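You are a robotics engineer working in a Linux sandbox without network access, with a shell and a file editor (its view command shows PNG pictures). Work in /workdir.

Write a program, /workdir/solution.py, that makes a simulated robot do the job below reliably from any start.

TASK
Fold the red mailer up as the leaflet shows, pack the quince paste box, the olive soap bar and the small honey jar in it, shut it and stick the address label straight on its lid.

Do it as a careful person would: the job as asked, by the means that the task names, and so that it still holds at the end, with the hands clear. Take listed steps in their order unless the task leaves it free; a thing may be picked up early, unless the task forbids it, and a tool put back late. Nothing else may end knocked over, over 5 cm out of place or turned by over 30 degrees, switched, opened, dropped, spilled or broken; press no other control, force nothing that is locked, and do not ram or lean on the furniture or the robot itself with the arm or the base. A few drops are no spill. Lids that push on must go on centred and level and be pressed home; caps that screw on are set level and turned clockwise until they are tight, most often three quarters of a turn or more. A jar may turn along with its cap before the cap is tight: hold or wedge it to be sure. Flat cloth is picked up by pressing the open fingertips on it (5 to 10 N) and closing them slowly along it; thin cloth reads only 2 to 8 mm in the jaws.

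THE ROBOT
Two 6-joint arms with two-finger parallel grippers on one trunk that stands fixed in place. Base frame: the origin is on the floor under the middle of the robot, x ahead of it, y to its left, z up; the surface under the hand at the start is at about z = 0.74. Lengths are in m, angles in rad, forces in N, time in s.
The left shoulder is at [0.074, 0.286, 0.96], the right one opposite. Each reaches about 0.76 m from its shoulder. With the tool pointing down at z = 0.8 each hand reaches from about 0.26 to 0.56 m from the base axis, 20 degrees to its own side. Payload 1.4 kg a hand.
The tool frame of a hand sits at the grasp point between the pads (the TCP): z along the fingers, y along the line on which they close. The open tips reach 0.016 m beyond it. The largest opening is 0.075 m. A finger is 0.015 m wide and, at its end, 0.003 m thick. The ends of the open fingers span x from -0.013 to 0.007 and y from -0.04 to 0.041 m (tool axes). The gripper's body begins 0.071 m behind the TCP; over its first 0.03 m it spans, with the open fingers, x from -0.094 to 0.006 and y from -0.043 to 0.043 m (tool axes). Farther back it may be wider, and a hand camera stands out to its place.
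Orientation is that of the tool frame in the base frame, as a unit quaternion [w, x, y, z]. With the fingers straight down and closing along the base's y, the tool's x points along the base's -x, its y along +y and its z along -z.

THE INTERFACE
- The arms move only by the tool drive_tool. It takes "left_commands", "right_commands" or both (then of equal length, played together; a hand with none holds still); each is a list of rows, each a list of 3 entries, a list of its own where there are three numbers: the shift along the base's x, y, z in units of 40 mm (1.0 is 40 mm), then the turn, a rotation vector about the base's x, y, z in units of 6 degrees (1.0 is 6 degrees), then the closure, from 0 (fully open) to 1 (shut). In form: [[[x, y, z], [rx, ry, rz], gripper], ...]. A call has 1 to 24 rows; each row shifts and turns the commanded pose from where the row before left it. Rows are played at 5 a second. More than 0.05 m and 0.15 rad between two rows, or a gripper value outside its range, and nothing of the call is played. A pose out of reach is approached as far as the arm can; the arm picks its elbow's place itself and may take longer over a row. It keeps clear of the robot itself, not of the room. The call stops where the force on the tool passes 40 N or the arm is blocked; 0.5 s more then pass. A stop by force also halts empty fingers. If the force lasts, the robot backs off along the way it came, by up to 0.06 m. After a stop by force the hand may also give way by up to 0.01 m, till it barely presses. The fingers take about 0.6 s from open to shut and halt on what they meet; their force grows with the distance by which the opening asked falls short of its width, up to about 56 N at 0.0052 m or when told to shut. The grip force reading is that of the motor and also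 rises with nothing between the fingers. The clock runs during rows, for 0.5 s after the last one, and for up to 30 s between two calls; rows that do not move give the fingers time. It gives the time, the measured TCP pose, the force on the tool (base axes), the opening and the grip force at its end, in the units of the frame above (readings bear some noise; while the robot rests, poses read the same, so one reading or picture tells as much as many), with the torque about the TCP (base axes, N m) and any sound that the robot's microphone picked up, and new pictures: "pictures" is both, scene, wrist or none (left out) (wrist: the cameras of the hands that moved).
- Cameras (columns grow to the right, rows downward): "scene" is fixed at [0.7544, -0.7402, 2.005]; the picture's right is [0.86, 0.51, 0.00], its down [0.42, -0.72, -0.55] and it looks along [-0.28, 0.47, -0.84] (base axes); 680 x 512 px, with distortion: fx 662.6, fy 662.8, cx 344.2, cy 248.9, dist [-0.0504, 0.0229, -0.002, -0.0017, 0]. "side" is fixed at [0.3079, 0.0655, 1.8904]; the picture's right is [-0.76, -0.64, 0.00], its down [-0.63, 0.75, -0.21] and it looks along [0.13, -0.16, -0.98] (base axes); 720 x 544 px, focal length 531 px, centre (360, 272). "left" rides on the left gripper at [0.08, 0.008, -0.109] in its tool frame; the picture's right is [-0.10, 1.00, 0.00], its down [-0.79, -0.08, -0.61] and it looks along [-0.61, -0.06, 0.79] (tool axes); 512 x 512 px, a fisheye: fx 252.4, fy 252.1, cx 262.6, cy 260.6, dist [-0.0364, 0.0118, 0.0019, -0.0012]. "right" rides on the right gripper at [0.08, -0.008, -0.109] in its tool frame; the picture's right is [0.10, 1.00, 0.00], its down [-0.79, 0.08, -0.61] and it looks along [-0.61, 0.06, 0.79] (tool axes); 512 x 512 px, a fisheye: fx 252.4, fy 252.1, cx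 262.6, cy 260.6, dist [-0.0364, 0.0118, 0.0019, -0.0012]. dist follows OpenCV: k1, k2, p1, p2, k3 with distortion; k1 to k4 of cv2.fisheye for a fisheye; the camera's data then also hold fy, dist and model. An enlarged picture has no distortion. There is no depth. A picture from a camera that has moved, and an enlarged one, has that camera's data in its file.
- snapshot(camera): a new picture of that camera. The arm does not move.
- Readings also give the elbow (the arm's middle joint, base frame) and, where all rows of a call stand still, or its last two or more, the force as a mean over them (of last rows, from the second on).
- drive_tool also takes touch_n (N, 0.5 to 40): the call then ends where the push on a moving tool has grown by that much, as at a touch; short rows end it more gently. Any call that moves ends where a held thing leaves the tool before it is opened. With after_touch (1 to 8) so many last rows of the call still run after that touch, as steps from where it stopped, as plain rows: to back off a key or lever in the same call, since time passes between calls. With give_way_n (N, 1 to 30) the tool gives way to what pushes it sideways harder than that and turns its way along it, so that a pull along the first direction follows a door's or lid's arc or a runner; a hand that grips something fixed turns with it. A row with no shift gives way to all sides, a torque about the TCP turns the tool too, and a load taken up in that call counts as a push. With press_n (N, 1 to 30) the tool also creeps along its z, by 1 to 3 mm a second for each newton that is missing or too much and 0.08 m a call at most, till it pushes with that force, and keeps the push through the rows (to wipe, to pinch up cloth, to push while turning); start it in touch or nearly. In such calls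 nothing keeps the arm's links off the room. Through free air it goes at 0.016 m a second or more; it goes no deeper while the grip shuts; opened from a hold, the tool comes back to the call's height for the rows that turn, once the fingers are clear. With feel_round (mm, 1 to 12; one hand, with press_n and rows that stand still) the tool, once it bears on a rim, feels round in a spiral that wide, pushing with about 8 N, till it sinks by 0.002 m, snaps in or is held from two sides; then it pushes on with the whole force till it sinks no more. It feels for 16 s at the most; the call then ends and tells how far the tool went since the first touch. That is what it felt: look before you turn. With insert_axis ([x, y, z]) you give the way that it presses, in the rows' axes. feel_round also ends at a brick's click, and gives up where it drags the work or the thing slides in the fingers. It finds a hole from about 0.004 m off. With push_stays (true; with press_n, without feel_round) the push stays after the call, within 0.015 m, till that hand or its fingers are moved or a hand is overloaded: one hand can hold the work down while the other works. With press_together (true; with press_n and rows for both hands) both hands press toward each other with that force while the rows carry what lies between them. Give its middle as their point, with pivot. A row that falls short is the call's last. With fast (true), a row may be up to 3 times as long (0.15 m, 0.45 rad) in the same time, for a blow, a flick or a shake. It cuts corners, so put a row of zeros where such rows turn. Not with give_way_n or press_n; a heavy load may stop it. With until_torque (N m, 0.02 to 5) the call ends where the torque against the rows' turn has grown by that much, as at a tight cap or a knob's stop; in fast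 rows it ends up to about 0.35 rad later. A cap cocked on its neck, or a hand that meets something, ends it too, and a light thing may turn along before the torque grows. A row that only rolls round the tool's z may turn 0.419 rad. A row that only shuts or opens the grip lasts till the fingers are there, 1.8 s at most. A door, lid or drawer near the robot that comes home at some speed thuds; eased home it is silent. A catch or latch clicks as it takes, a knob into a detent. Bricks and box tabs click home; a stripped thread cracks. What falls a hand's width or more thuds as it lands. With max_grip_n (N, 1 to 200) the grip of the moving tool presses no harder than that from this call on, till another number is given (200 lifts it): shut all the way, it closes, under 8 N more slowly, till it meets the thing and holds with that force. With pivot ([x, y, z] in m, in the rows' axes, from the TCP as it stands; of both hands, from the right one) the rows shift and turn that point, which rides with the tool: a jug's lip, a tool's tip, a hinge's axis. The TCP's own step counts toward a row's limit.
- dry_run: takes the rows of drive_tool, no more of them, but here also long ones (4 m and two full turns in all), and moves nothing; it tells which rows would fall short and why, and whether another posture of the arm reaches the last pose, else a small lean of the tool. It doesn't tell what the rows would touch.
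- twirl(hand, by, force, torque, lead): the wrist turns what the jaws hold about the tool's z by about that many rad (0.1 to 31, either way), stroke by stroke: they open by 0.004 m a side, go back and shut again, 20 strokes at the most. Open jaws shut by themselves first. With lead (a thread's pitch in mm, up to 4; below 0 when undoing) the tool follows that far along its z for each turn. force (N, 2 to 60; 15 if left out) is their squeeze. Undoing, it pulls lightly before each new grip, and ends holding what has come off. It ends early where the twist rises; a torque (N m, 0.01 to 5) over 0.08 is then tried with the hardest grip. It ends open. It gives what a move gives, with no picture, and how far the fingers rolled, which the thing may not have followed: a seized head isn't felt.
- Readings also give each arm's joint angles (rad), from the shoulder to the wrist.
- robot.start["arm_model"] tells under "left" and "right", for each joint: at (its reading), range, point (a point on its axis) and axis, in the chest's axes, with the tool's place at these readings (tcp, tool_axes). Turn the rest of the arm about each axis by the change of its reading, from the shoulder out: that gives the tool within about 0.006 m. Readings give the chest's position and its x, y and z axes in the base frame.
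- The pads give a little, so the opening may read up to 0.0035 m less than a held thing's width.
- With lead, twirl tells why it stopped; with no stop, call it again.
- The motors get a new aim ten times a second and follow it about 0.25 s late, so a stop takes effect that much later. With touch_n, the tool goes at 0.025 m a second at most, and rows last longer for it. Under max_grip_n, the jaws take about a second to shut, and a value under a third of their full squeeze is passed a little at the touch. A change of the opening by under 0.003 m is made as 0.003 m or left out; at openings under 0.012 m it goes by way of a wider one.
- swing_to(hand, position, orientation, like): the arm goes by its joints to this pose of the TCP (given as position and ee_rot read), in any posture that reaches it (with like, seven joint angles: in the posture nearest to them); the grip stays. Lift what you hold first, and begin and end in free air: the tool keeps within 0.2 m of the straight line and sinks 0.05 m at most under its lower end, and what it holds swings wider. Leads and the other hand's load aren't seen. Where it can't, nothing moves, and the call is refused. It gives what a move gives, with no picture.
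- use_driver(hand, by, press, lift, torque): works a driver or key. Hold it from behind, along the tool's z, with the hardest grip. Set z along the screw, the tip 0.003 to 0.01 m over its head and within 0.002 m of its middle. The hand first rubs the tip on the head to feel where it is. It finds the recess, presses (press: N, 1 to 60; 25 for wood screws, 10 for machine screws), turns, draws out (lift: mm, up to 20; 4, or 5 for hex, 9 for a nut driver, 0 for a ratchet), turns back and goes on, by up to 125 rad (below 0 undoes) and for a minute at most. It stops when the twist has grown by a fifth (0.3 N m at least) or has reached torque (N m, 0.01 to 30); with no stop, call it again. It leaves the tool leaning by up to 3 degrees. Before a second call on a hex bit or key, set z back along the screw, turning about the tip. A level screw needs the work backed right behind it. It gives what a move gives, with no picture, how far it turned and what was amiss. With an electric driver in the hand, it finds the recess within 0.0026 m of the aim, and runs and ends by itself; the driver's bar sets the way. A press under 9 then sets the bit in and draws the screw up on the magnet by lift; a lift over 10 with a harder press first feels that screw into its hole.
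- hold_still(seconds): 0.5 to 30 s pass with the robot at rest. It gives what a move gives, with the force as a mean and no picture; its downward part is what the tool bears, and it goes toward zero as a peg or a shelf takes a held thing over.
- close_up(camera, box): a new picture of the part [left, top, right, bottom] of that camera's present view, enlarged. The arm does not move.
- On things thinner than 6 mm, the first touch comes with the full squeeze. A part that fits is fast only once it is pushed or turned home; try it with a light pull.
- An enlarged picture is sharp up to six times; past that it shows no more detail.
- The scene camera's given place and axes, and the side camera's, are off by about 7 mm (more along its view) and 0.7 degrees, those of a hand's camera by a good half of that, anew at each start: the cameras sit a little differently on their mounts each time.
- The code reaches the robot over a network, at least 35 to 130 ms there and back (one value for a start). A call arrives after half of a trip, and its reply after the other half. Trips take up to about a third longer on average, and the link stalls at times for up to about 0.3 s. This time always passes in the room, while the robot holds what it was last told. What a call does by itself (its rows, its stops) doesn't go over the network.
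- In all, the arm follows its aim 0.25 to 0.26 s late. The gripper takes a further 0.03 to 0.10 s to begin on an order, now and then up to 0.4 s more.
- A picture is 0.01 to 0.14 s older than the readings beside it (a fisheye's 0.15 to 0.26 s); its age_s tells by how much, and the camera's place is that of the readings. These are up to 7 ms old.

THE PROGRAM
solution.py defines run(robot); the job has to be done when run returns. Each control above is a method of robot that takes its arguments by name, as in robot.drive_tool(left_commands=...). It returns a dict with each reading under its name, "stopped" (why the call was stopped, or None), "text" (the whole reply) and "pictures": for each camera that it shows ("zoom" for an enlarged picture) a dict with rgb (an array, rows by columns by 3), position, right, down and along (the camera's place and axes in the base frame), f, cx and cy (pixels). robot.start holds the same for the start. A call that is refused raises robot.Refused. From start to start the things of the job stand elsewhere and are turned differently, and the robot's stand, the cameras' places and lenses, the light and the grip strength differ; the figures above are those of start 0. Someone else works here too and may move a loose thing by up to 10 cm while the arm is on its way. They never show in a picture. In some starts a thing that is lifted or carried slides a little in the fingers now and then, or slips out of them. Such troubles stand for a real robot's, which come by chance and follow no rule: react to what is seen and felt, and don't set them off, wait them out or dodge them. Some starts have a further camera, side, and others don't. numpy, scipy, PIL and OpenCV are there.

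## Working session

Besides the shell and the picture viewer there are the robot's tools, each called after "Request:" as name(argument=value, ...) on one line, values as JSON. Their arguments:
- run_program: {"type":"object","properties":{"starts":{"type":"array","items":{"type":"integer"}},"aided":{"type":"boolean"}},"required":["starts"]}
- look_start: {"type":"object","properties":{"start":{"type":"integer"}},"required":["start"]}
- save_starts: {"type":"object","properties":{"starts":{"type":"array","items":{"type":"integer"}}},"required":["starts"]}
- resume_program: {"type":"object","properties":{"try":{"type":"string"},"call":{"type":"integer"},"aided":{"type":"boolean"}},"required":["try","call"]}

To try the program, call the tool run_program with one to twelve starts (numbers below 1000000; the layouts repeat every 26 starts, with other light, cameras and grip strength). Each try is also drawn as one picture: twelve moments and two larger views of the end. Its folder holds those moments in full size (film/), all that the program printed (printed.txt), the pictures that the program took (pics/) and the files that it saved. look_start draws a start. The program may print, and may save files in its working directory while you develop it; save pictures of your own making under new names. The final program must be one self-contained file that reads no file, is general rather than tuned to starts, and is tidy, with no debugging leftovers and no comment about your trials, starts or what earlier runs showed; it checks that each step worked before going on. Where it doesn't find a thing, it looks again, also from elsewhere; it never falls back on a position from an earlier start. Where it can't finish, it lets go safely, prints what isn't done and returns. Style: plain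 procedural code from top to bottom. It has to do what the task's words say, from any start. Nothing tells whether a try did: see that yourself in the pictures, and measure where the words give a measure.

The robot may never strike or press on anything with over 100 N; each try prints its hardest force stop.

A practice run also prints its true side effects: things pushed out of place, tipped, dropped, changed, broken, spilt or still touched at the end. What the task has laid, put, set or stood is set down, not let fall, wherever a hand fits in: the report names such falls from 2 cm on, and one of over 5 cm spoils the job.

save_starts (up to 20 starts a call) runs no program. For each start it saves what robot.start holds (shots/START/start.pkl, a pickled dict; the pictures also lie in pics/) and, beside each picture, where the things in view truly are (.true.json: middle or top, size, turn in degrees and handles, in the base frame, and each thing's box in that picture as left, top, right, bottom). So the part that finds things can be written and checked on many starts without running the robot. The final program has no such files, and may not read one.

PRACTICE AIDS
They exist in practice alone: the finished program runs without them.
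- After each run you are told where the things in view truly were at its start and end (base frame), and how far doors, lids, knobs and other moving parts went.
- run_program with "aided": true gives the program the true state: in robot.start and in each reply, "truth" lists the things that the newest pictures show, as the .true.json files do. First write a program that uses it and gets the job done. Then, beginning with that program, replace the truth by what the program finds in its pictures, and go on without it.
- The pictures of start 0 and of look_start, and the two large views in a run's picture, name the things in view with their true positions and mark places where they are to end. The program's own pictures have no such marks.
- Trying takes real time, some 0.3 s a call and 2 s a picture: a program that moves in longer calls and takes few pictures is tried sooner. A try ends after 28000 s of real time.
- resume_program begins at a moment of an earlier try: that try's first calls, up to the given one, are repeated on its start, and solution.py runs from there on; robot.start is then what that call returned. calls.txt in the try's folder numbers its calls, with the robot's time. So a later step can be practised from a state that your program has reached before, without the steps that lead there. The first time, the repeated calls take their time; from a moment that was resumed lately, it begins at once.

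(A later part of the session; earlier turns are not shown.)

Request:
resume_program(try="034_start6", call=114, aided=true)

```text
start 6: the program ran to its end; ended at 293 s after 26 calls; force stops 0; side effects: fp box is still touched; fp box right side is still touched; fp box right inner is still touched; picture: runs/036_start6/film.png
truly, at the start (base frame, m): red mailer middle [0.38, -0.051, 0.741], turned -84.0 degrees; quince paste box middle [0.555, 0.309, 0.749], turned 170.0 degrees; red mailer inside top [0.384, -0.051, 0.743], turned -84.0 degrees; olive soap bar middle [0.338, 0.341, 0.749], turned 68.0 degrees; small honey jar middle [0.404, -0.472, 0.759], turned -104.0 degrees; address label middle [0.532, -0.446, 0.815], turned -114.0 degrees; red mailer left front ear middle [0.276, 0.062, 0.741], turned to -0.0 degrees (shut 90.0, open 0.0); red mailer right inner wall middle [0.4, -0.249, 0.741], turned to 0.0 degrees (shut 90.0, open 0.0); red mailer right wall top middle [0.397, -0.215, 0.741], turned to 0.0 degrees (shut 90.0, open 0.0); red mailer right outer wall middle [0.393, -0.18, 0.741], turned to 0.0 degrees (shut 90.0, open 0.0); red mailer right front ear middle [0.301, -0.182, 0.741], turned to -0.0 degrees (shut 90.0, open 0.0); red mailer left outer wall middle [0.367, 0.078, 0.741], turned to 0.0 degrees (shut 90.0, open 0.0); red mailer left wall top middle [0.363, 0.113, 0.741], turned to 0.0 degrees (shut 90.0, open 0.0); red mailer left inner wall middle [0.36, 0.147, 0.741], turned to 0.0 degrees (shut 90.0, open 0.0); red mailer front wall middle [0.288, -0.06, 0.741], turned to 0.0 degrees (shut 90.0, open 0.0); red mailer right back ear middle [0.484, -0.163, 0.741], turned to 0.0 degrees (shut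 90.0, open 0.0)
truly, at the end (base frame, m): red mailer middle [0.466, 0.028, 0.742], turned -89.0 degrees; quince paste box middle [0.555, 0.309, 0.749], turned 170.0 degrees; red mailer inside top [0.47, 0.028, 0.743], turned -89.0 degrees; olive soap bar middle [0.338, 0.341, 0.749], turned 68.0 degrees; small honey jar middle [0.404, -0.472, 0.759], turned -104.0 degrees; address label middle [0.532, -0.446, 0.815], turned -114.0 degrees; red mailer right wall top middle [0.467, -0.057, 0.807], turned to -5.2 degrees (shut 90.0, open 0.0); red mailer right inner wall middle [0.467, -0.057, 0.841], turned to -5.4 degrees (shut 90.0, open 0.0); red mailer right outer wall middle [0.467, -0.064, 0.773], turned to 101.3 degrees (shut 90.0, open 0.0); red mailer right front ear middle [0.413, -0.05, 0.778], turned to 129.9 degrees (shut 90.0, open 0.0); red mailer front wall middle [0.392, 0.027, 0.77], turned to 67.2 degrees (shut 90.0, open 0.0); red mailer left outer wall middle [0.465, 0.158, 0.742], turned to 0.1 degrees (shut 90.0, open 0.0); red mailer left front ear middle [0.391, 0.15, 0.769], turned to -0.9 degrees (shut 90.0, open 0.0); red mailer back wall middle [0.543, 0.029, 0.769], turned to 59.4 degrees (shut 90.0, open 0.0); red mailer right back ear middle [0.547, -0.093, 0.766], turned to -8.1 degrees (shut 90.0, open 0.0); red mailer left wall top middle [0.464, 0.193, 0.742], turned to 1.2 degrees (shut 90.0, open 0.0)
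truly, parts that move: red mailer left front ear turns from 90 (shut) to 0 (open) degrees: -0 at the start, -11.8 to 14 on the way, -0.9 at the end; red mailer right inner wall turns from 90 (shut) to 0 (open) degrees: 0 at the start, -5.4 to 28.7 on the way, -5.4 at the end; red mailer right wall top turns from 90 (shut) to 0 (open) degrees: 0 at the start, -5.2 to 10.7 on the way, -5.2 at the end; red mailer right outer wall turns from 90 (shut) to 0 (open) degrees: 0 at the start, 0 to 103.8 on the way, 101.3 at the end; red mailer right front ear turns from 90 (shut) to 0 (open) degrees: -0 at the start, -11.8 to 158.4 on the way, 129.9 at the end; red mailer left outer wall turns from 90 (shut) to 0 (open) degrees: 0 at the start, -5.8 to 0.1 on the way, 0.1 at the end; red mailer left wall top turns from 90 (shut) to 0 (open) degrees: 0 at the start, -0.1 to 4.5 on the way, 1.2 at the end; red mailer left inner wall turns from 90 (shut) to 0 (open) degrees: 0 at the start, 0 to 15.6 on the way, 15.6 at the end
front [-94 -43  26] e [-24   0   1] w0 F=117 B=79 lf=14 rf=-12 rb=-20 LO=-6 LT=4 LI=16 RO=2 RT=1 box[448, 21, 744] y-97 t1
back [-69  47  25] e [0 3 0] w0 F=84 B=79 lf=-1 rf=-12 lb=-20 rb=-20 LT=1 LI=16 RO=1 box[448, 21, 741] y-98 t0
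rel [-192    9   93] e [-2  9  2] w0 F=84 B=79 lf=-1 rf=-12 rb=-20 LT=1 LI=16 RO=1 RT=1 box[448, 21, 741] y-98 t0
front [ 68 -46  26] e [-1 -2  0] w0 F=72 B=79 lf=-1 rf=158 lb=-20 LT=1 RO=1 RT=1 RI=12 box[451, 21, 741] y-98 t0
back [69 51 30] e [0 7 4] w0 F=72 B=79 lf=-1 rf=83 rb=-10 RO=1 RT=1 lid=-7 box[452, 21, 741] y-97 t0
rel [189   7  97] e [-1  7  6] w0 F=72 B=79 lf=-1 rf=83 lb=-19 LT=1 RO=1 RT=1 RI=12 box[452, 21, 741] y-97 t0
== ck f call 129 t=278.4 real=47
-1.0
under [224   2   3] e [ 3 -3 -2] w0 F=72 B=79 lf=-1 rf=83 lb=-19 LT=1 RT=1 RI=13 box[452, 21, 741] y-97 t0
(8, 4, 16) [218   1  27] e [ 4 -3 -5] w0 F=72 B=79 lf=-1 rf=83 lb=-19 LT=1 RO=6 RT=4 RI=20 box[452, 21, 741] y-97 t0
(25, 10, 18) [196   5  60] e [ 4  0 -5] w0 F=72 B=79 lf=-1 rf=83 lb=-19 rb=-14 RO=17 RT=11 RI=29 box[452, 21, 741] y-97 t0
(45, 15, 22) [156   7  97] e [-3  2  2] w0 F=72 B=79 lf=-1 rf=83 rb=-18 RO=45 RT=11 RI=29 box[452, 21, 741] y-97 t0
(60, 20, 28) [121   4 111] e [-4  0  4] w0 F=72 B=76 lf=-1 rf=83 rb=-22 RO=65 RT=10 RI=28 box[452, 21, 741] y-97 t0
(86, 95, 55) [111   2  86] e [ 3 -2  7] w54 F=72 B=76 lf=-1 rf=83 rb=-21 RO=67 RT=-1 RI=14 box[452, 21, 741] y-97 t0
(54, 76, 55) [82 24 88] e [ 3 19 22] w54 F=72 B=68 lf=-1 rf=85 rb=-12 RO=79 RT=2 RI=14 box[464, 28, 742] y-90 t0
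(57, 46, 46) [60 24 82] e [-19  19  37] w46 F=71 B=61 lf=-1 rf=116 rb=-9 LT=1 RO=98 RT=2 RI=14 box[466, 28, 741] y-89 t0
(73, 27, 28) [61 24 74] e [-25  19  42] w27 F=69 B=60 lf=-1 rf=142 rb=-8 LT=1 RO=104 RT=-2 RI=8 box[466, 28, 741] y-89 t0
pinch [74 20 66] e [-19  16  36] w9 F=67 B=59 lf=-1 rf=130 rb=-8 LT=1 RO=101 RT=-5 RI=-5 box[466, 28, 742] y-89 t0
== ck g call 140 t=292.8 real=72
```

```bash
cd /workdir; ls; ls dev; wc -l dev/*.py
```

```text
dev
geo.py
ov.py
pics
runs
shots
solution.py
start0
__pycache__
cal6.pkl
core.py
dbg.py
err6.pkl
exp_carry.py
exp_walls.py
exp_walls2.py
fold.py
kin.py
lay.py
lg.py
mont.py
rb.py
rect.py
t1.py
t2.py
t3.py
t4.py
t5.py
t6.py
t7.py
t8.py
t9.py
vis.py
  285 dev/core.py
   54 dev/dbg.py
   30 dev/exp_carry.py
   23 dev/exp_walls.py
   38 dev/exp_walls2.py
  156 dev/fold.py
   32 dev/kin.py
   28 dev/lay.py
    7 dev/lg.py
    9 dev/mont.py
   35 dev/rb.py
    7 dev/rect.py
   20 dev/t1.py
   17 dev/t2.py
   17 dev/t3.py
   15 dev/t4.py
   33 dev/t5.py
   21 dev/t6.py
   16 dev/t7.py
   57 dev/t8.py
   12 dev/t9.py
   58 dev/vis.py
  970 total
```

```bash
cd /workdir; cat dev/core.py
```

```text
import cv2
import numpy as np
from scipy.ndimage import map_coordinates
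from scipy.optimize import least_squares
from scipy.spatial.transform import Rotation

HANDS = ('left', 'right')
TABLE = 0.74
X, Y, Z = np.eye(3)
S = {}


class Trouble(Exception):
    """The job cannot go on."""


class Balked(Exception):
    """A step did not go as planned and has to be begun again."""


# ---------------------------------------------------------------- geometry

def vec(*parts):
    return np.array(parts, float)


def unit(v):
    return np.asarray(v, float) / np.linalg.norm(v)


def cross(a, b):
    return np.stack([a[..., 1] * b[..., 2] - a[..., 2] * b[..., 1],
                     a[..., 2] * b[..., 0] - a[..., 0] * b[..., 2],
                     a[..., 0] * b[..., 1] - a[..., 1] * b[..., 0]], -1)


def turn(v):
    """Rotation matrix of a rotation vector."""
    return cv2.Rodrigues(np.asarray(v, float))[0]


def turn_of(R):
    return Rotation.from_matrix(R).as_rotvec()


def about(axis, degrees):
    return turn(np.asarray(axis, float) * np.radians(degrees))


def nearest_rotation(M):
    u, _, vt = np.linalg.svd(M)
    return u @ vt


def wrap(degrees, period=360.0):
    return (degrees + period / 2) % period - period / 2


def tool_axes(along, closing):
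    """Tool orientation with the fingers along one direction, closing along another."""
    z = unit(along)
    y = unit(closing - z * (z @ closing))
    return np.column_stack([cross(y, z), y, z])


def down(yaw=0.0, lean=0.0, roll=0.0):
    """Fingers down, the back of the hand toward yaw; lean swings the tips that way, roll to its left."""
    return about(Z, yaw) @ about(X, roll) @ about(Y, -lean) @ np.diag([-1.0, 1.0, -1.0])


# ---------------------------------------------------------------- arm model

JOINTS = [0, 1, 3, 4, 5, 6]
STIFFNESS = vec(80, 80, 80, 10, 10, 10)
BACKLASH = vec(3.6, 1.6, 1.1, 3.9, 4.0, 4.0) * 1e-3
SAG = vec(0, 0.5, 0, 8.0, 8.0, 0) * 1e-3
LAG_UP = vec(6.5, 23, 12.5, 18, 16, 15) * 1e-3
LAG_DOWN = vec(3.5, 20.5, 21, 14, 15, 14) * 1e-3


def new_arm(start, hand):
    model, chest = start['arm_model'][hand], np.array(start['chest position'])
    axes = np.array(model['axis'])[JOINTS]
    low, high = np.array(model['range'])[JOINTS].T
    arm = dict(hand=hand, at=np.array(model['at'])[JOINTS], low=low, high=high,
               points=np.array(model['point'])[JOINTS] + chest,
               axes=axes / np.linalg.norm(axes, axis=1)[:, None],
               tcp=np.array(model['tcp']) + chest, R=nearest_rotation(np.array(model['tool_axes']).T),
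               errors=np.zeros(18), way=np.zeros(6), trim=np.zeros(6), grip=0.0, push=np.zeros(3), twist=np.zeros(3),
               lag_up=LAG_UP.copy(), lag_down=LAG_DOWN.copy())
    arm['aim'] = np.array(start[hand + '_joint angles'])[JOINTS]
    arm['sent'] = arm['aim'].copy()
    arm['goal'] = chain(arm, arm['aim'])[:2]
    return arm


def chain(arm, q):
    """Tool pose, joint points and joint axes of the ideal arm."""
    R, t = np.eye(3), np.zeros(3)
    points, axes = np.empty((6, 3)), np.empty((6, 3))
    for i in range(6):
        points[i], axes[i] = R @ arm['points'][i] + t, R @ arm['axes'][i]
        R = R @ turn(arm['axes'][i] * (q[i] - arm['at'][i]))
        t = points[i] - R @ arm['points'][i]
    return R @ arm['tcp'] + t, R @ arm['R'], points, axes


def true_chain(arm, q, way=None, errors=None):
    """The same for the real arm, with its joint offsets, backlash, sag and mounting error."""
    errors = arm['errors'] if errors is None else errors
    way = arm['way'] if way is None else way
    p, R, points, axes = chain(arm, q)
    weight = (axes * cross(p + R @ vec(-0.044, 0, -0.1) - points, -9.0 * Z)).sum(1)
    p, R, points, axes = chain(arm, q + errors[:6] - BACKLASH * way + SAG * weight)
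    B, foot = turn(errors[6:9]), arm['points'][0]
    shift = foot + errors[9:12] - B @ foot
    return B @ p + shift, B @ R, points @ B.T + shift, axes @ B.T


def solve_joints(arm, p, R, seed=None):
    """Joint readings at which the real tool has this pose, and by how far it is missed."""
    q = (arm['aim'] if seed is None else seed).copy()
    for _ in range(30):
        at, axes_now, points, axes = true_chain(arm, q)
        miss = np.r_[p - at, 0.1 * turn_of(R @ axes_now.T)]
        if np.linalg.norm(miss) < 1e-4:
            break
        J = np.vstack([cross(axes, at - points).T, 0.1 * axes.T])
        free = np.ones(6, bool)
        for _ in range(2):
            step = free * (J.T @ np.linalg.solve((J * free) @ J.T + 2e-5 * np.eye(6), miss))
            free &= ~(((q <= arm['low'] + 0.0301) & (step < 0)) | ((q >= arm['high'] - 0.0301) & (step > 0)))
        moved = np.clip(q + step * min(1.0, 0.4 / (np.abs(step).max() + 1e-9)), arm['low'] + 0.03, arm['high'] - 0.03)
        if np.abs(moved - q).max() < 1e-4:
            break
        q = moved
    return q, np.linalg.norm(miss)


def joints(hand):
    return np.array(S['reading'][hand + '_joint angles'])[JOINTS]


def pose(hand):
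    """Where the tool really is."""
    return true_chain(S[hand], joints(hand))[:2]


def aimed(hand):
    """Where the tool was last told to be."""
    return S[hand]['goal']


def width(hand):
    return S['reading'][hand + '_gripper_width']


def force(hand):
    return np.array(S['reading'].get(hand + '_mean force', S['reading'][hand + '_ft_force']))


# ---------------------------------------------------------------- moving

TIP = vec(-0.002, 0, 0.014)


def order(arm, goal, push, twist):
    """Motor order that brings the tool to a pose against the joints' friction and adds a push and twist there."""
    q, miss = solve_joints(arm, *goal)
    S['miss'] = max(S.get('miss', 0), miss)
    way = np.clip(arm['way'] + (q - arm['aim']) / 0.004, -1, 1)
    arm['trim'] = arm['trim'] * np.exp(-np.abs(q - arm['aim']) / 0.1 - np.abs(way - arm['way']))
    q = q + BACKLASH * (way - arm['way'])
    arm.update(aim=q, way=way, goal=goal, push=push, twist=twist)
    p, _, points, axes = true_chain(arm, q)
    lag = way * np.where(way > 0, arm['lag_up'], arm['lag_down'])
    wanted = q + lag + arm['trim'] + (cross(axes, p - points) @ push + axes @ twist) / STIFFNESS
    return np.clip(wanted, arm['low'] + 0.002, arm['high'] - 0.002)


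def send(orders, grips, **options):
    """Plays joint orders of one or both arms as rows of drive_tool."""
    rows = {hand: [] for hand in orders}
    for i in range(len(next(iter(orders.values())))):
        parts = 1
        for hand in orders:
            p0, R0 = chain(S[hand], S[hand]['sent'])[:2]
            p1, R1 = chain(S[hand], orders[hand][i])[:2]
            size = max(np.linalg.norm(p1 - p0) / 0.046, np.linalg.norm(turn_of(R1 @ R0.T)) / 0.14)
            parts = max(parts, int(np.ceil(size)))
        for hand in orders:
            first = S[hand]['sent']
            p0, R0 = chain(S[hand], first)[:2]
            for k in range(1, parts + 1):
                p1, R1 = chain(S[hand], first + (orders[hand][i] - first) * k / parts)[:2]
                rows[hand].append([((p1 - p0) / 0.04).tolist(), (np.degrees(turn_of(R1 @ R0.T)) / 6).tolist(),
                                   float(np.clip(grips[hand][i], 0, 1))])
                p0, R0 = p1, R1
            S[hand]['sent'], S[hand]['grip'] = orders[hand][i], grips[hand][i]
    count = len(next(iter(rows.values())))
    for i in range(0, count, 24):
        extra = {key: value for key, value in options.items() if key != 'pictures' or i + 24 >= count}
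        S['reading'] = S['robot'].drive_tool(**{hand + '_commands': rows[hand][i:i + 24] for hand in rows}, **extra)
        short = [hand for hand in orders if hand + ' hand out of reach' in S['reading']['text']]
        if S['reading']['stopped'] or short:
            for hand in orders:
                start_afresh(hand, told=bool(S['reading']['stopped']))
            raise Balked('the arm was held up')


def start_afresh(hand, told):
    """After a stop or a row that fell short: makes the measured pose the commanded one."""
    if not told:
        S['reading'] = S['robot'].swing_to(hand=hand, position=S['reading'][hand + '_position'],
                                           orientation=S['reading'][hand + '_ee_rot'])
    S[hand].update(sent=joints(hand), aim=joints(hand), goal=pose(hand), way=np.zeros(6), trim=np.zeros(6),
                   push=np.zeros(3), twist=np.zeros(3))


def way_point(p=None, R=None, grip=None, push=None, at=TIP, twist=None):
    """Brings the point at (tool axes) to p and pushes with it; what is left out stays as it is."""
    return dict(p=p, R=R, grip=grip, push=push, at=at, twist=twist)


def follow(paths, speed=0.12, rest=1, **options):
    """Moves one or both tools in step through their way points, in straight lines."""
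    orders, grips = {hand: [] for hand in paths}, {hand: [] for hand in paths}
    for i in range(max(len(path) for path in paths.values())):
        legs, count = {}, 1
        for hand, path in paths.items():
            if i >= len(path):
                continue
            arm, at = S[hand], path[i]['at']
            p, R = arm['goal']
            a = dict(p=p + R @ at, R=R, grip=(grips[hand] or [arm['grip']])[-1], push=arm['push'], twist=arm['twist'])
            b = {**a, **{key: value for key, value in path[i].items() if value is not None}}
            if path[i]['push'] is not None and path[i]['twist'] is None:
                b['twist'] = cross(b['R'] @ at, b['push'])
            legs[hand] = a, b, turn_of(b['R'] @ R.T)
            size = max(np.linalg.norm(b['p'] - a['p']), 0.25 * np.linalg.norm(legs[hand][2]))
            count = max(count, int(np.ceil(max(size / (0.2 * speed), np.linalg.norm(b['push'] - a['push']) / 6) - 0.01)))
        for t in np.arange(1, count + 1) / count:
            for hand in paths:
                if hand not in legs:
                    orders[hand].append((orders[hand] or [S[hand]['sent']])[-1])
                    grips[hand].append((grips[hand] or [S[hand]['grip']])[-1])
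                    continue
                a, b, spin = legs[hand]
                now = {key: a[key] + t * (b[key] - a[key]) for key in ('p', 'grip', 'push', 'twist')}
                R = turn(t * spin) @ a['R']
                orders[hand].append(order(S[hand], (now['p'] - R @ b['at'], R), now['push'], now['twist']))
                grips[hand].append(now['grip'])
    for hand in paths:
        orders[hand] += orders[hand][-1:] * rest
        grips[hand] += grips[hand][-1:] * rest
    return send(orders, grips, **options)


def move(hand, p=None, R=None, grip=None, push=None, at=TIP, **options):
    return follow({hand: [way_point(p, R, grip, push, at)]}, **options)


def settle(*hands, within=0.001, tries=3):
    """Takes out what friction has left of the error, in free air."""
    for _ in range(tries):
        orders = {}
        for hand in hands:
            arm = S[hand]
            if np.linalg.norm(pose(hand)[0] - aimed(hand)[0]) < within:
                continue
            error = arm['aim'] - joints(hand)
            back = (np.abs(error) > 0.0025) & (error * arm['way'] < 0)
            arm['trim'] = np.where(back, 0.0, arm['trim'] + error * (error * arm['way'] >= 0))
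            arm['way'] = np.where(back, np.sign(error), arm['way'])
            arm['trim'] -= back * 0.15 * arm['way'] * arm['lag_up']
            arm['aim'] = solve_joints(arm, *arm['goal'])[0]
            orders[hand] = [order(arm, arm['goal'], arm['push'], arm['twist'])] * 2
        if not orders:
            return
        send(orders, {hand: [S[hand]['grip']] * 2 for hand in orders})


def tip(hand, at=TIP):
    p, R = pose(hand)
    return p + R @ at
```

```bash
cd /workdir; cat dev/fold.py; cat dev/dbg.py
```

```text
from dbg import *
MM=1e-3
def spot(x,y,z=0.0):
    B,o=S['box']; return o+B@vec(x,y,z)*MM
def held(yaw=0.0,lean=0.0,roll=0.0):
    return S['box'][0]@down(yaw,lean,roll)
def way(x,y,z=0.0): return S['box'][0]@vec(x,y,z)
def box_frame(x,y,yaw): return about(Z,yaw),vec(x,y,TABLE)
def box_pose():
    B,o=S['box']; return vec(o[0],o[1],np.degrees(np.arctan2(B[1,0],B[0,0])))
PIV={'front wall':(0,-61.5),'back wall':(0,61.5),'left outer wall':(-98.3,0),'right outer wall':(98.3,0)}
def true_box():
    T=S['robot'].truth; m=T['red mailer']; n=m['n']; yaw=[m['yaw']]; c=np.array(m['centre'][:2])
    if all(k in T and T[k]['n']==n for k in('left outer wall','right outer wall')):
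        d=np.array(T['right outer wall']['pivot'])-T['left outer wall']['pivot']; yaw+=[m['yaw']+wrap(np.degrees(np.arctan2(d[1],d[0]))-m['yaw'])]*2
    S['box']=box_frame(*c,np.mean(yaw))
def sb(tag,*h): st(tag,*h,frame=S['box'])
def closure(opening): return 1-opening/75.0
def corner(lean):
    return vec(np.interp(lean,[-4,4],[-0.009,0.006]),0,0.014)

def press_on(hand,x,y,R,opening=0.0,press=16.0,at=TIP,z=3.0,height=60):
    travel(hand,spot(x,y,height),R,closure(opening),at)
    follow({hand:[way_point(spot(x,y,z+15),at=at),way_point(spot(x,y,z+5),at=at),way_point(spot(x,y,z),at=at),way_point(push=-press*Z,at=at)]})
def let_go(hand,height=0.06,at=TIP):
    p,R=aimed(hand)
    follow({hand:[way_point(push=0*Z,at=at),way_point(p+R@at+height*Z,at=at)]},speed=.12,rest=0)
def drag(hand,target,at=TIP,press=9.0,lean=None):
    B0,o0=S['box']; start=box_pose(); p,R=aimed(hand); rel=B0.T@(p+R@at-o0); Rr=B0.T@R
    d=np.array(target)-start; n=int(max(abs(d[2])/10,np.hypot(*d[:2])/.03))+1; path=[way_point(push=-press*Z,at=at)]
    for t in np.arange(1,n+1)/n:
        B,o=box_frame(*(start+t*d)); path.append(way_point(o+B@rel,B@Rr,push=-press*Z,at=at))
    follow({hand:path},speed=.1); S['box']=B,o

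def lift_edge(hand,hinge,out,length,R,top=38,grip_n=9,press=20):
    side=np.sign(R[:,1]@out); axis=cross(out,Z); opening=min(length+0.010,0.075); gap=(opening-length)/2
    end=corner(np.degrees(np.arcsin(-R[2,0])))
    inner=end-side*(opening/2+0.0015)*Y
    pin=hinge-out*(gap+0.0015)+0.003*Z
    R0=about(axis,-2.3)@R
    travel(hand,pin+0.05*Z,R0,closure(opening/MM),inner)
    follow({hand:[way_point(pin+0.008*Z,at=inner)]},speed=.1); settle(hand)
    follow({hand:[way_point(pin,at=inner),way_point(push=-press*Z,at=inner+side*0.008*Y)]},speed=.04)
    inner=inner+side*gap/2*Y
    follow({hand:[way_point(pin,R0,1,at=inner)]},rest=3,max_grip_n=grip_n)
    follow({hand:[way_point(pin,about(axis,a)@R,push=-press*Z,at=inner) for a in (10,25,top)]},speed=.12); brief('rolled',hand)
    w=width(hand)
    follow({hand:[way_point(grip=0,at=inner),way_point(push=0*Z,at=inner),way_point(pin+0.02*Z,at=inner),way_point(pin+0.06*Z,R,at=inner)]},speed=.12,max_grip_n=200,rest=0)
    return w
def arc(hinge,out,r,a,R,moment=0.0,off=4.5,grip=1):
    t=np.radians(a); along=out*np.cos(t)+Z*np.sin(t); normal=Z*np.cos(t)-out*np.sin(t)
    p=hinge+0.0015*Z+(along*r-normal*off)*MM
    p[2]=max(p[2],TABLE+0.004)
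    return way_point(p,R,grip,normal*moment/(r*MM))


def reach(hand,p,R,at=TIP):
    arm=S[hand]; seed=arm['at'].copy()
    d=p[:2]-arm['points'][0][:2]
    seed[:]=np.arctan2(d[1],d[0])*arm['axes'][0][2],0.5,1.4,1.2,1.57,0
    q,miss=solve_joints(arm,p-R@at,R,seed)
    return q if miss<1e-3 else None
def route(hand,p,R,grip=None,at=TIP):
    arm=S[hand]; q=reach(hand,p,R,at); p0,R0=aimed(hand); p0=p0+R0@at
    if q is None: q=solve_joints(arm,p-R@at,R)[0]; raise Trouble(f'unreachable {hand} {p*1000}')
    n=int(np.abs(q-arm['aim']).max()/0.4)+1
    return [way_point(p0+t*(p-p0),true_chain(arm,arm['aim']+t*(q-arm['aim']))[1] if t<1 else R,grip,0*Z,at) for t in np.arange(1,n+1)/n]
def travel(hand,p,R,grip=None,at=TIP,**options):
    return follow({hand:route(hand,p,R,grip,at)},speed=.22,rest=0,**options)
def azimuth(hand,p):
    d=p[:2]-S[hand]['points'][0][:2]; return np.degrees(np.arctan2(d[1],d[0]))
def outward(hand,p,least=0.0):
    d=p[:2]-S[hand]['points'][0][:2]
    lean=np.clip((np.linalg.norm(d)-0.39)/0.0042,least,45)
    return down(azimuth(hand,p),lean),corner(lean)
OTHER=dict(left='right',right='left')
SIDE=dict(left=1,right=-1)
MIDDLE=vec(0,55,0)
CATCHES=[((205,-56.2),(0,1)),((128,158),(-.82,.57)),((82,266),(-1,0)),((-140,113),(.48,-.87)),((-205,56.2),(0,-1)),((-151.5,-90),(1,0)),((112,-121),(0,1))]
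def balls(hand,q):
    p,R,points,_=true_chain(S[hand],q)
    on_tool=np.array([(-44,0,-90),(-25,0,-40),(-2,0,6),(80,0,-115),(-64,65,-45),(-64,-65,-45)])*MM
    return np.vstack([p+on_tool@R.T,points[3:],np.linspace(points[3],points[2],6)[1:]]),vec(30,18,5,28,10,10,62,47,50,30,30,30,30,45)*MM
def clearance(hand,q,other=None):
    a,ra=balls(hand,q); b,rb=balls(OTHER[hand],S[OTHER[hand]]['aim'] if other is None else other)
    return (np.linalg.norm(a[:,None]-b,axis=2)-ra[:,None]-rb).min()
def stroke_plan(hand,pivot,holder,point,inward,spin):
    """How far this hand can turn the blank by pulling one point of its rim round"""
    path=[]
    if (point-0.015*inward)[0]<0.345: return path
    for a in np.linspace(0,spin,int(abs(spin)/7)+2):
        T=about(Z,a); p=pivot+T@(point-0.005*inward-pivot); R,at=outward(hand,p)
        q=reach(hand,p+0.01*Z,R,at)
        if p[0]<0.27 or q is None or clearance(hand,q,holder)<0.025 or (T@inward)@R[:,0]<-0.5: break
        path.append((a,p,R,T@inward))
    return path
def turn_blank(spin):
    pivot=spot(*MIDDLE); m=vec(np.sign(spin),1,1); hand='left' if spin>0 else 'right'
    R,at=outward(OTHER[hand],pivot,30); holder=reach(OTHER[hand],pivot,R,at)
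    path=max([stroke_plan(hand,pivot,holder,spot(*(vec(x,y,0)*m)),way(*(vec(u,v,0)*m)),spin) for (x,y),(u,v) in CATCHES],key=len)
    print('stroke',hand,path[-1][0],path[0][1]*1000,path[-1][1]*1000)
    press_on(OTHER[hand],*MIDDLE[:2],R,0,4,at)
    _,p,Rp,inward=path[0]
    travel(hand,p-0.012*inward+0.06*Z,Rp,1)
    follow({hand:[way_point(p-0.012*inward+0.010*Z),way_point(p-0.012*inward+0.002*Z,push=-2*Z)]},speed=.1); sb('down',hand)
    follow({hand:[way_point(p+0.002*Z,R_,push=u*2-2*Z) for a,p,R_,u in path]},speed=.1); sb('pushed',hand,OTHER[hand])
    follow({hand:[way_point(tip(hand)-0.01*path[-1][3]+0.01*Z,push=0*Z),way_point(path[-1][1]+0.07*Z)],
            OTHER[hand]:[way_point(push=0*Z,at=at),way_point(pivot+0.07*Z,at=at)]},speed=.15,rest=0)
    stow(*HANDS)
def shift_blank(move_by):
    c=spot(*MIDDLE,)+0.003*Z; hand='left' if c[1]+move_by[1]/2>0 else 'right'
    end=c+1.4*move_by; R,at=outward(hand,max(c,end,key=lambda p:np.linalg.norm(p[:2]-S[hand]['points'][0][:2])))
    press_on(hand,*MIDDLE[:2],R,0,4,at)
    follow({hand:[way_point(push=2.2*unit(move_by)-4*Z,at=at),way_point(end,at=at)]},speed=.08); sb('shifted',hand)
    follow({hand:[way_point(tip(hand,at),push=0*Z,at=at),way_point(tip(hand,at)+0.06*Z,at=at)]},rest=0)
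    stow(hand)
def stow(*hands):
    follow({hand:route(hand,vec(.33,.3*SIDE[hand],.9),down(0)) for hand in hands},speed=.25,rest=0)
def place_blank(x,y,yaw):
    for i in range(8):
        true_box(); spin=wrap(yaw-box_pose()[2]); B,o=box_frame(x,y,yaw); d=o+B@MIDDLE*MM-spot(*MIDDLE); print('place',box_pose()*[1000,1000,1],d*1000)
        if np.linalg.norm(d)>(.015 if abs(spin)<5 else .03): shift_blank(d)
        elif abs(spin)>=5: turn_blank(spin)
        else: return
def brief(tag,hand):
    B,o=S['box']; print(tag,(B.T@(tip(hand)-o)*1000).round().astype(int),'e',(B.T@(pose(hand)[0]-aimed(hand)[0])*1000).round().astype(int),'w%.0f'%(width(hand)*1000),angles())
OUT=dict(left=-1,right=1)
def at_side(hand,s,y,z): return spot(OUT[hand]*s,y,z)
def mirrored(hand,yaw=0,lean=0,roll=0): return held(90+OUT[hand]*yaw,lean,OUT[hand]*roll)
def hold_base(hand,s=25,press=14):
    R=mirrored(hand,0,25,25); at=corner(30)
    travel(hand,at_side(hand,s+35,-15,110),R,1,at)
    follow({hand:[way_point(at_side(hand,s+6,-3,30),at=at),way_point(at_side(hand,s+1,0,10),at=at),way_point(at_side(hand,s,0,5),at=at),way_point(push=-press*Z,at=at)]})
def leave_base(hand,s=25):
    at=corner(30)
    follow({hand:[way_point(push=0*Z,at=at),way_point(at_side(hand,s+6,-5,35),at=at),way_point(at_side(hand,s+35,-15,110),at=at),way_point(at_side(hand,s+130,-20,130),at=at)]},speed=.15,rest=0)
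def ear_point(hand,end,e,lean,push=0,off=0,r=33,h=20,wall=78,roll=45):
    t,w=np.radians([e,wall]); up=vec(0,end*np.cos(w),np.sin(w)); inward=vec(0,-end*np.sin(w),np.cos(w))
    along=X*np.cos(t)+inward*np.sin(t); n=inward*np.cos(t)-X*np.sin(t)
    p=vec(95,end*61.5,1.5)+h*up+r*along-(off+1.5+3*abs(n[0])+7*abs(n[1]))*n
    return way_point(at_side(hand,*p),mirrored(hand,0,lean,roll),1,way(OUT[hand]*n[0],*n[1:])*push)
def fold_ears(hand,top=155):
    E=lambda *a,**k: ear_point(hand,*a,**k)
    travel(hand,at_side(hand,170,-110,80),mirrored(hand,0,0,45),1)
    follow({hand:[E(-1,-30,0,off=22),E(-1,0,0,off=10),E(-1,30,0,off=5),E(-1,60,0,.5),E(-1,90,0,1),E(-1,120,0,1),E(-1,top,0,1)]},speed=.12,rest=3); brief('front',hand)
    follow({hand:[E(-1,120,0),E(-1,90,0),E(-1,60,0),way_point(at_side(hand,190,0,70))]},speed=.18,rest=0)
    follow({hand:[way_point(at_side(hand,190,115,70)),E(1,-30,0,off=12),E(1,0,0),E(1,30,10),E(1,60,25,.5),E(1,90,35,1),E(1,120,35,1),E(1,top,35,1)]},speed=.12,rest=3); brief('back',hand)
    follow({hand:[E(1,120,35),E(1,90,35),E(1,60,35),way_point(at_side(hand,190,0,90))]},speed=.18,rest=0); brief('rel',hand)
def side_point(hand,outer,top,inner,r,off=4.5):
    p=vec(98.3,1.5)
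    for L,a in((63,outer),(6.7,outer+top),(r,outer+top+inner)): t=np.radians(a); p=p+L*vec(np.cos(t),np.sin(t))
    n=vec(-np.sin(t),np.cos(t)); return p-off*n,n
def fork(hand,s,z,opening,lean,roll,push=(0,0),y=-3):
    at=corner(lean)+OUT[hand]*opening/2*MM*Y*FORK
    return way_point(at_side(hand,s,y,z),mirrored(hand,0,lean,roll),closure(opening),way(OUT[hand]*push[0],0,push[1]),at)
FORK=1
import pickle, time, copy, os
from core import *
np.set_printoptions(precision=1,suppress=True,linewidth=220)
class Spy:
    def __init__(s,robot,n0=0): s._r=robot; s.n=n0; s.log=[]; s.start=robot.start; s.Refused=robot.Refused; s.truth={}; s.t0=time.time(); s.note(robot.start)
    def note(s,r):
        for t in r.get('truth',[]): s.truth[t['name'].replace('red mailer ','')]=dict(t,n=s.n)
    def __getattr__(s,k):
        f=getattr(s._r,k)
        def g(**a):
            r=f(**a); s.n+=1; s.note(r); r.pop('truth',None)
            s.log.append(dict(n=s.n,call=k,r={x:y for x,y in r.items() if x!='pictures'},arms={h:{x:np.copy(S[h][x]) for x in('aim','sent','way','push','trim')} for h in HANDS if h in S}))
            if r.get('stopped'): print('  !! call',s.n,'stopped',r['stopped'])
            for line in r.get('text','').split('\n'):
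                if 'out of reach' in line and k!='dry_run': print('  !! call',s.n,line[:260])
            for x in r:
                if 'sound' in x or 'heard' in x: print('  ~~ call',s.n,x,r[x])
            return r
        return g
def begin(robot,ck=None):
    if ck:
        d=pickle.load(open(ck,'rb')); S.update(d); S['robot']=Spy(robot,d['n']); S['reading']={**S['reading'],**robot.start}
    else:
        S['robot']=Spy(robot); S['reading']=robot.start; S['start']=robot.start
        for h in HANDS: S[h]=new_arm(robot.start,h)
def ck(name):
    d={k:v for k,v in S.items() if k!='robot'}; d['n']=S['robot'].n
    pickle.dump(d,open(f'ck_{name}.pkl','wb')); print(f'== ck {name} call {d["n"]} t={S["reading"].get("time_s")} real={time.time()-S["robot"].t0:.0f}')
def end(): pickle.dump(S['robot'].log,open('log.pkl','wb'))
SH=dict(zip(['front wall','back wall','left front ear','right front ear','left back ear','right back ear','left outer wall','left wall top','left inner wall','right outer wall','right wall top','right inner wall','lid','left lid wing','right lid wing','tuck flap'],'F B lf rf lb rb LO LT LI RO RT RI lid lw rw tk'.split()))
def angles():
    T=S['robot'].truth; n=max([t['n'] for t in T.values()]+[0]); s=' '.join(f"{v}={T[k]['now']:.0f}" for k,v in SH.items() if k in T and T[k]['n']==n and abs(T[k]['now'])>0.5)
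    m=T.get('red mailer')
    return s+(f" box{(np.array(m['centre'])*1000).round().astype(int).tolist()} y{m['yaw']:.0f} t{m['tilt']}" if m else '')
def st(tag,*hands,frame=None):
    s=f'[{S["robot"].n}] {tag}:'
    for h in hands:
        p,R=pose(h); a=aimed(h)[0]; B,o=frame if frame else (np.eye(3),np.zeros(3))
        s+=f' {h[0]} {B.T@(tip(h)-o)*1000} e{B.T@(p-a)*1000} r{B.T@np.degrees(turn_of(R@aimed(h)[1].T))} F{B.T@force(h)} w{width(h)*1000:.1f}'
    print(' '.join(s.split()),angles(),f'MISS{S["miss"]*1000:.0f}' if S.get('miss',0)>1e-3 else ''); S['miss']=0
def zoom(cam,p,half):
    c=S['start']['pictures'][cam]; v=np.array(p)-c['position']; z=v@c['along']; u=v@c['right']/z*c['f']+c['cx']; w=v@c['down']/z*c['f']+c['cy']; hw=half/z*c['f']
    H,W=c['rgb'].shape[:2]
    return S['robot'].close_up(camera=cam,box=[max(0,int(u-hw*1.33)),max(0,int(w-hw)),min(W,int(u+hw*1.33)),min(H,int(w+hw))])
def main(f):
    def run(robot):
        try: f(robot)
        except (Balked,Trouble) as e:
            import traceback; print(''.join(traceback.format_tb(e.__traceback__)[1:3]),repr(e))
        finally: end()
    return run
def setup6(robot):
    begin(robot); E=pickle.load(open('/workdir/dev/err6.pkl','rb'))
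    for h in HANDS: S[h]['errors']=E[h]; S[h]['goal']=pose(h)
```

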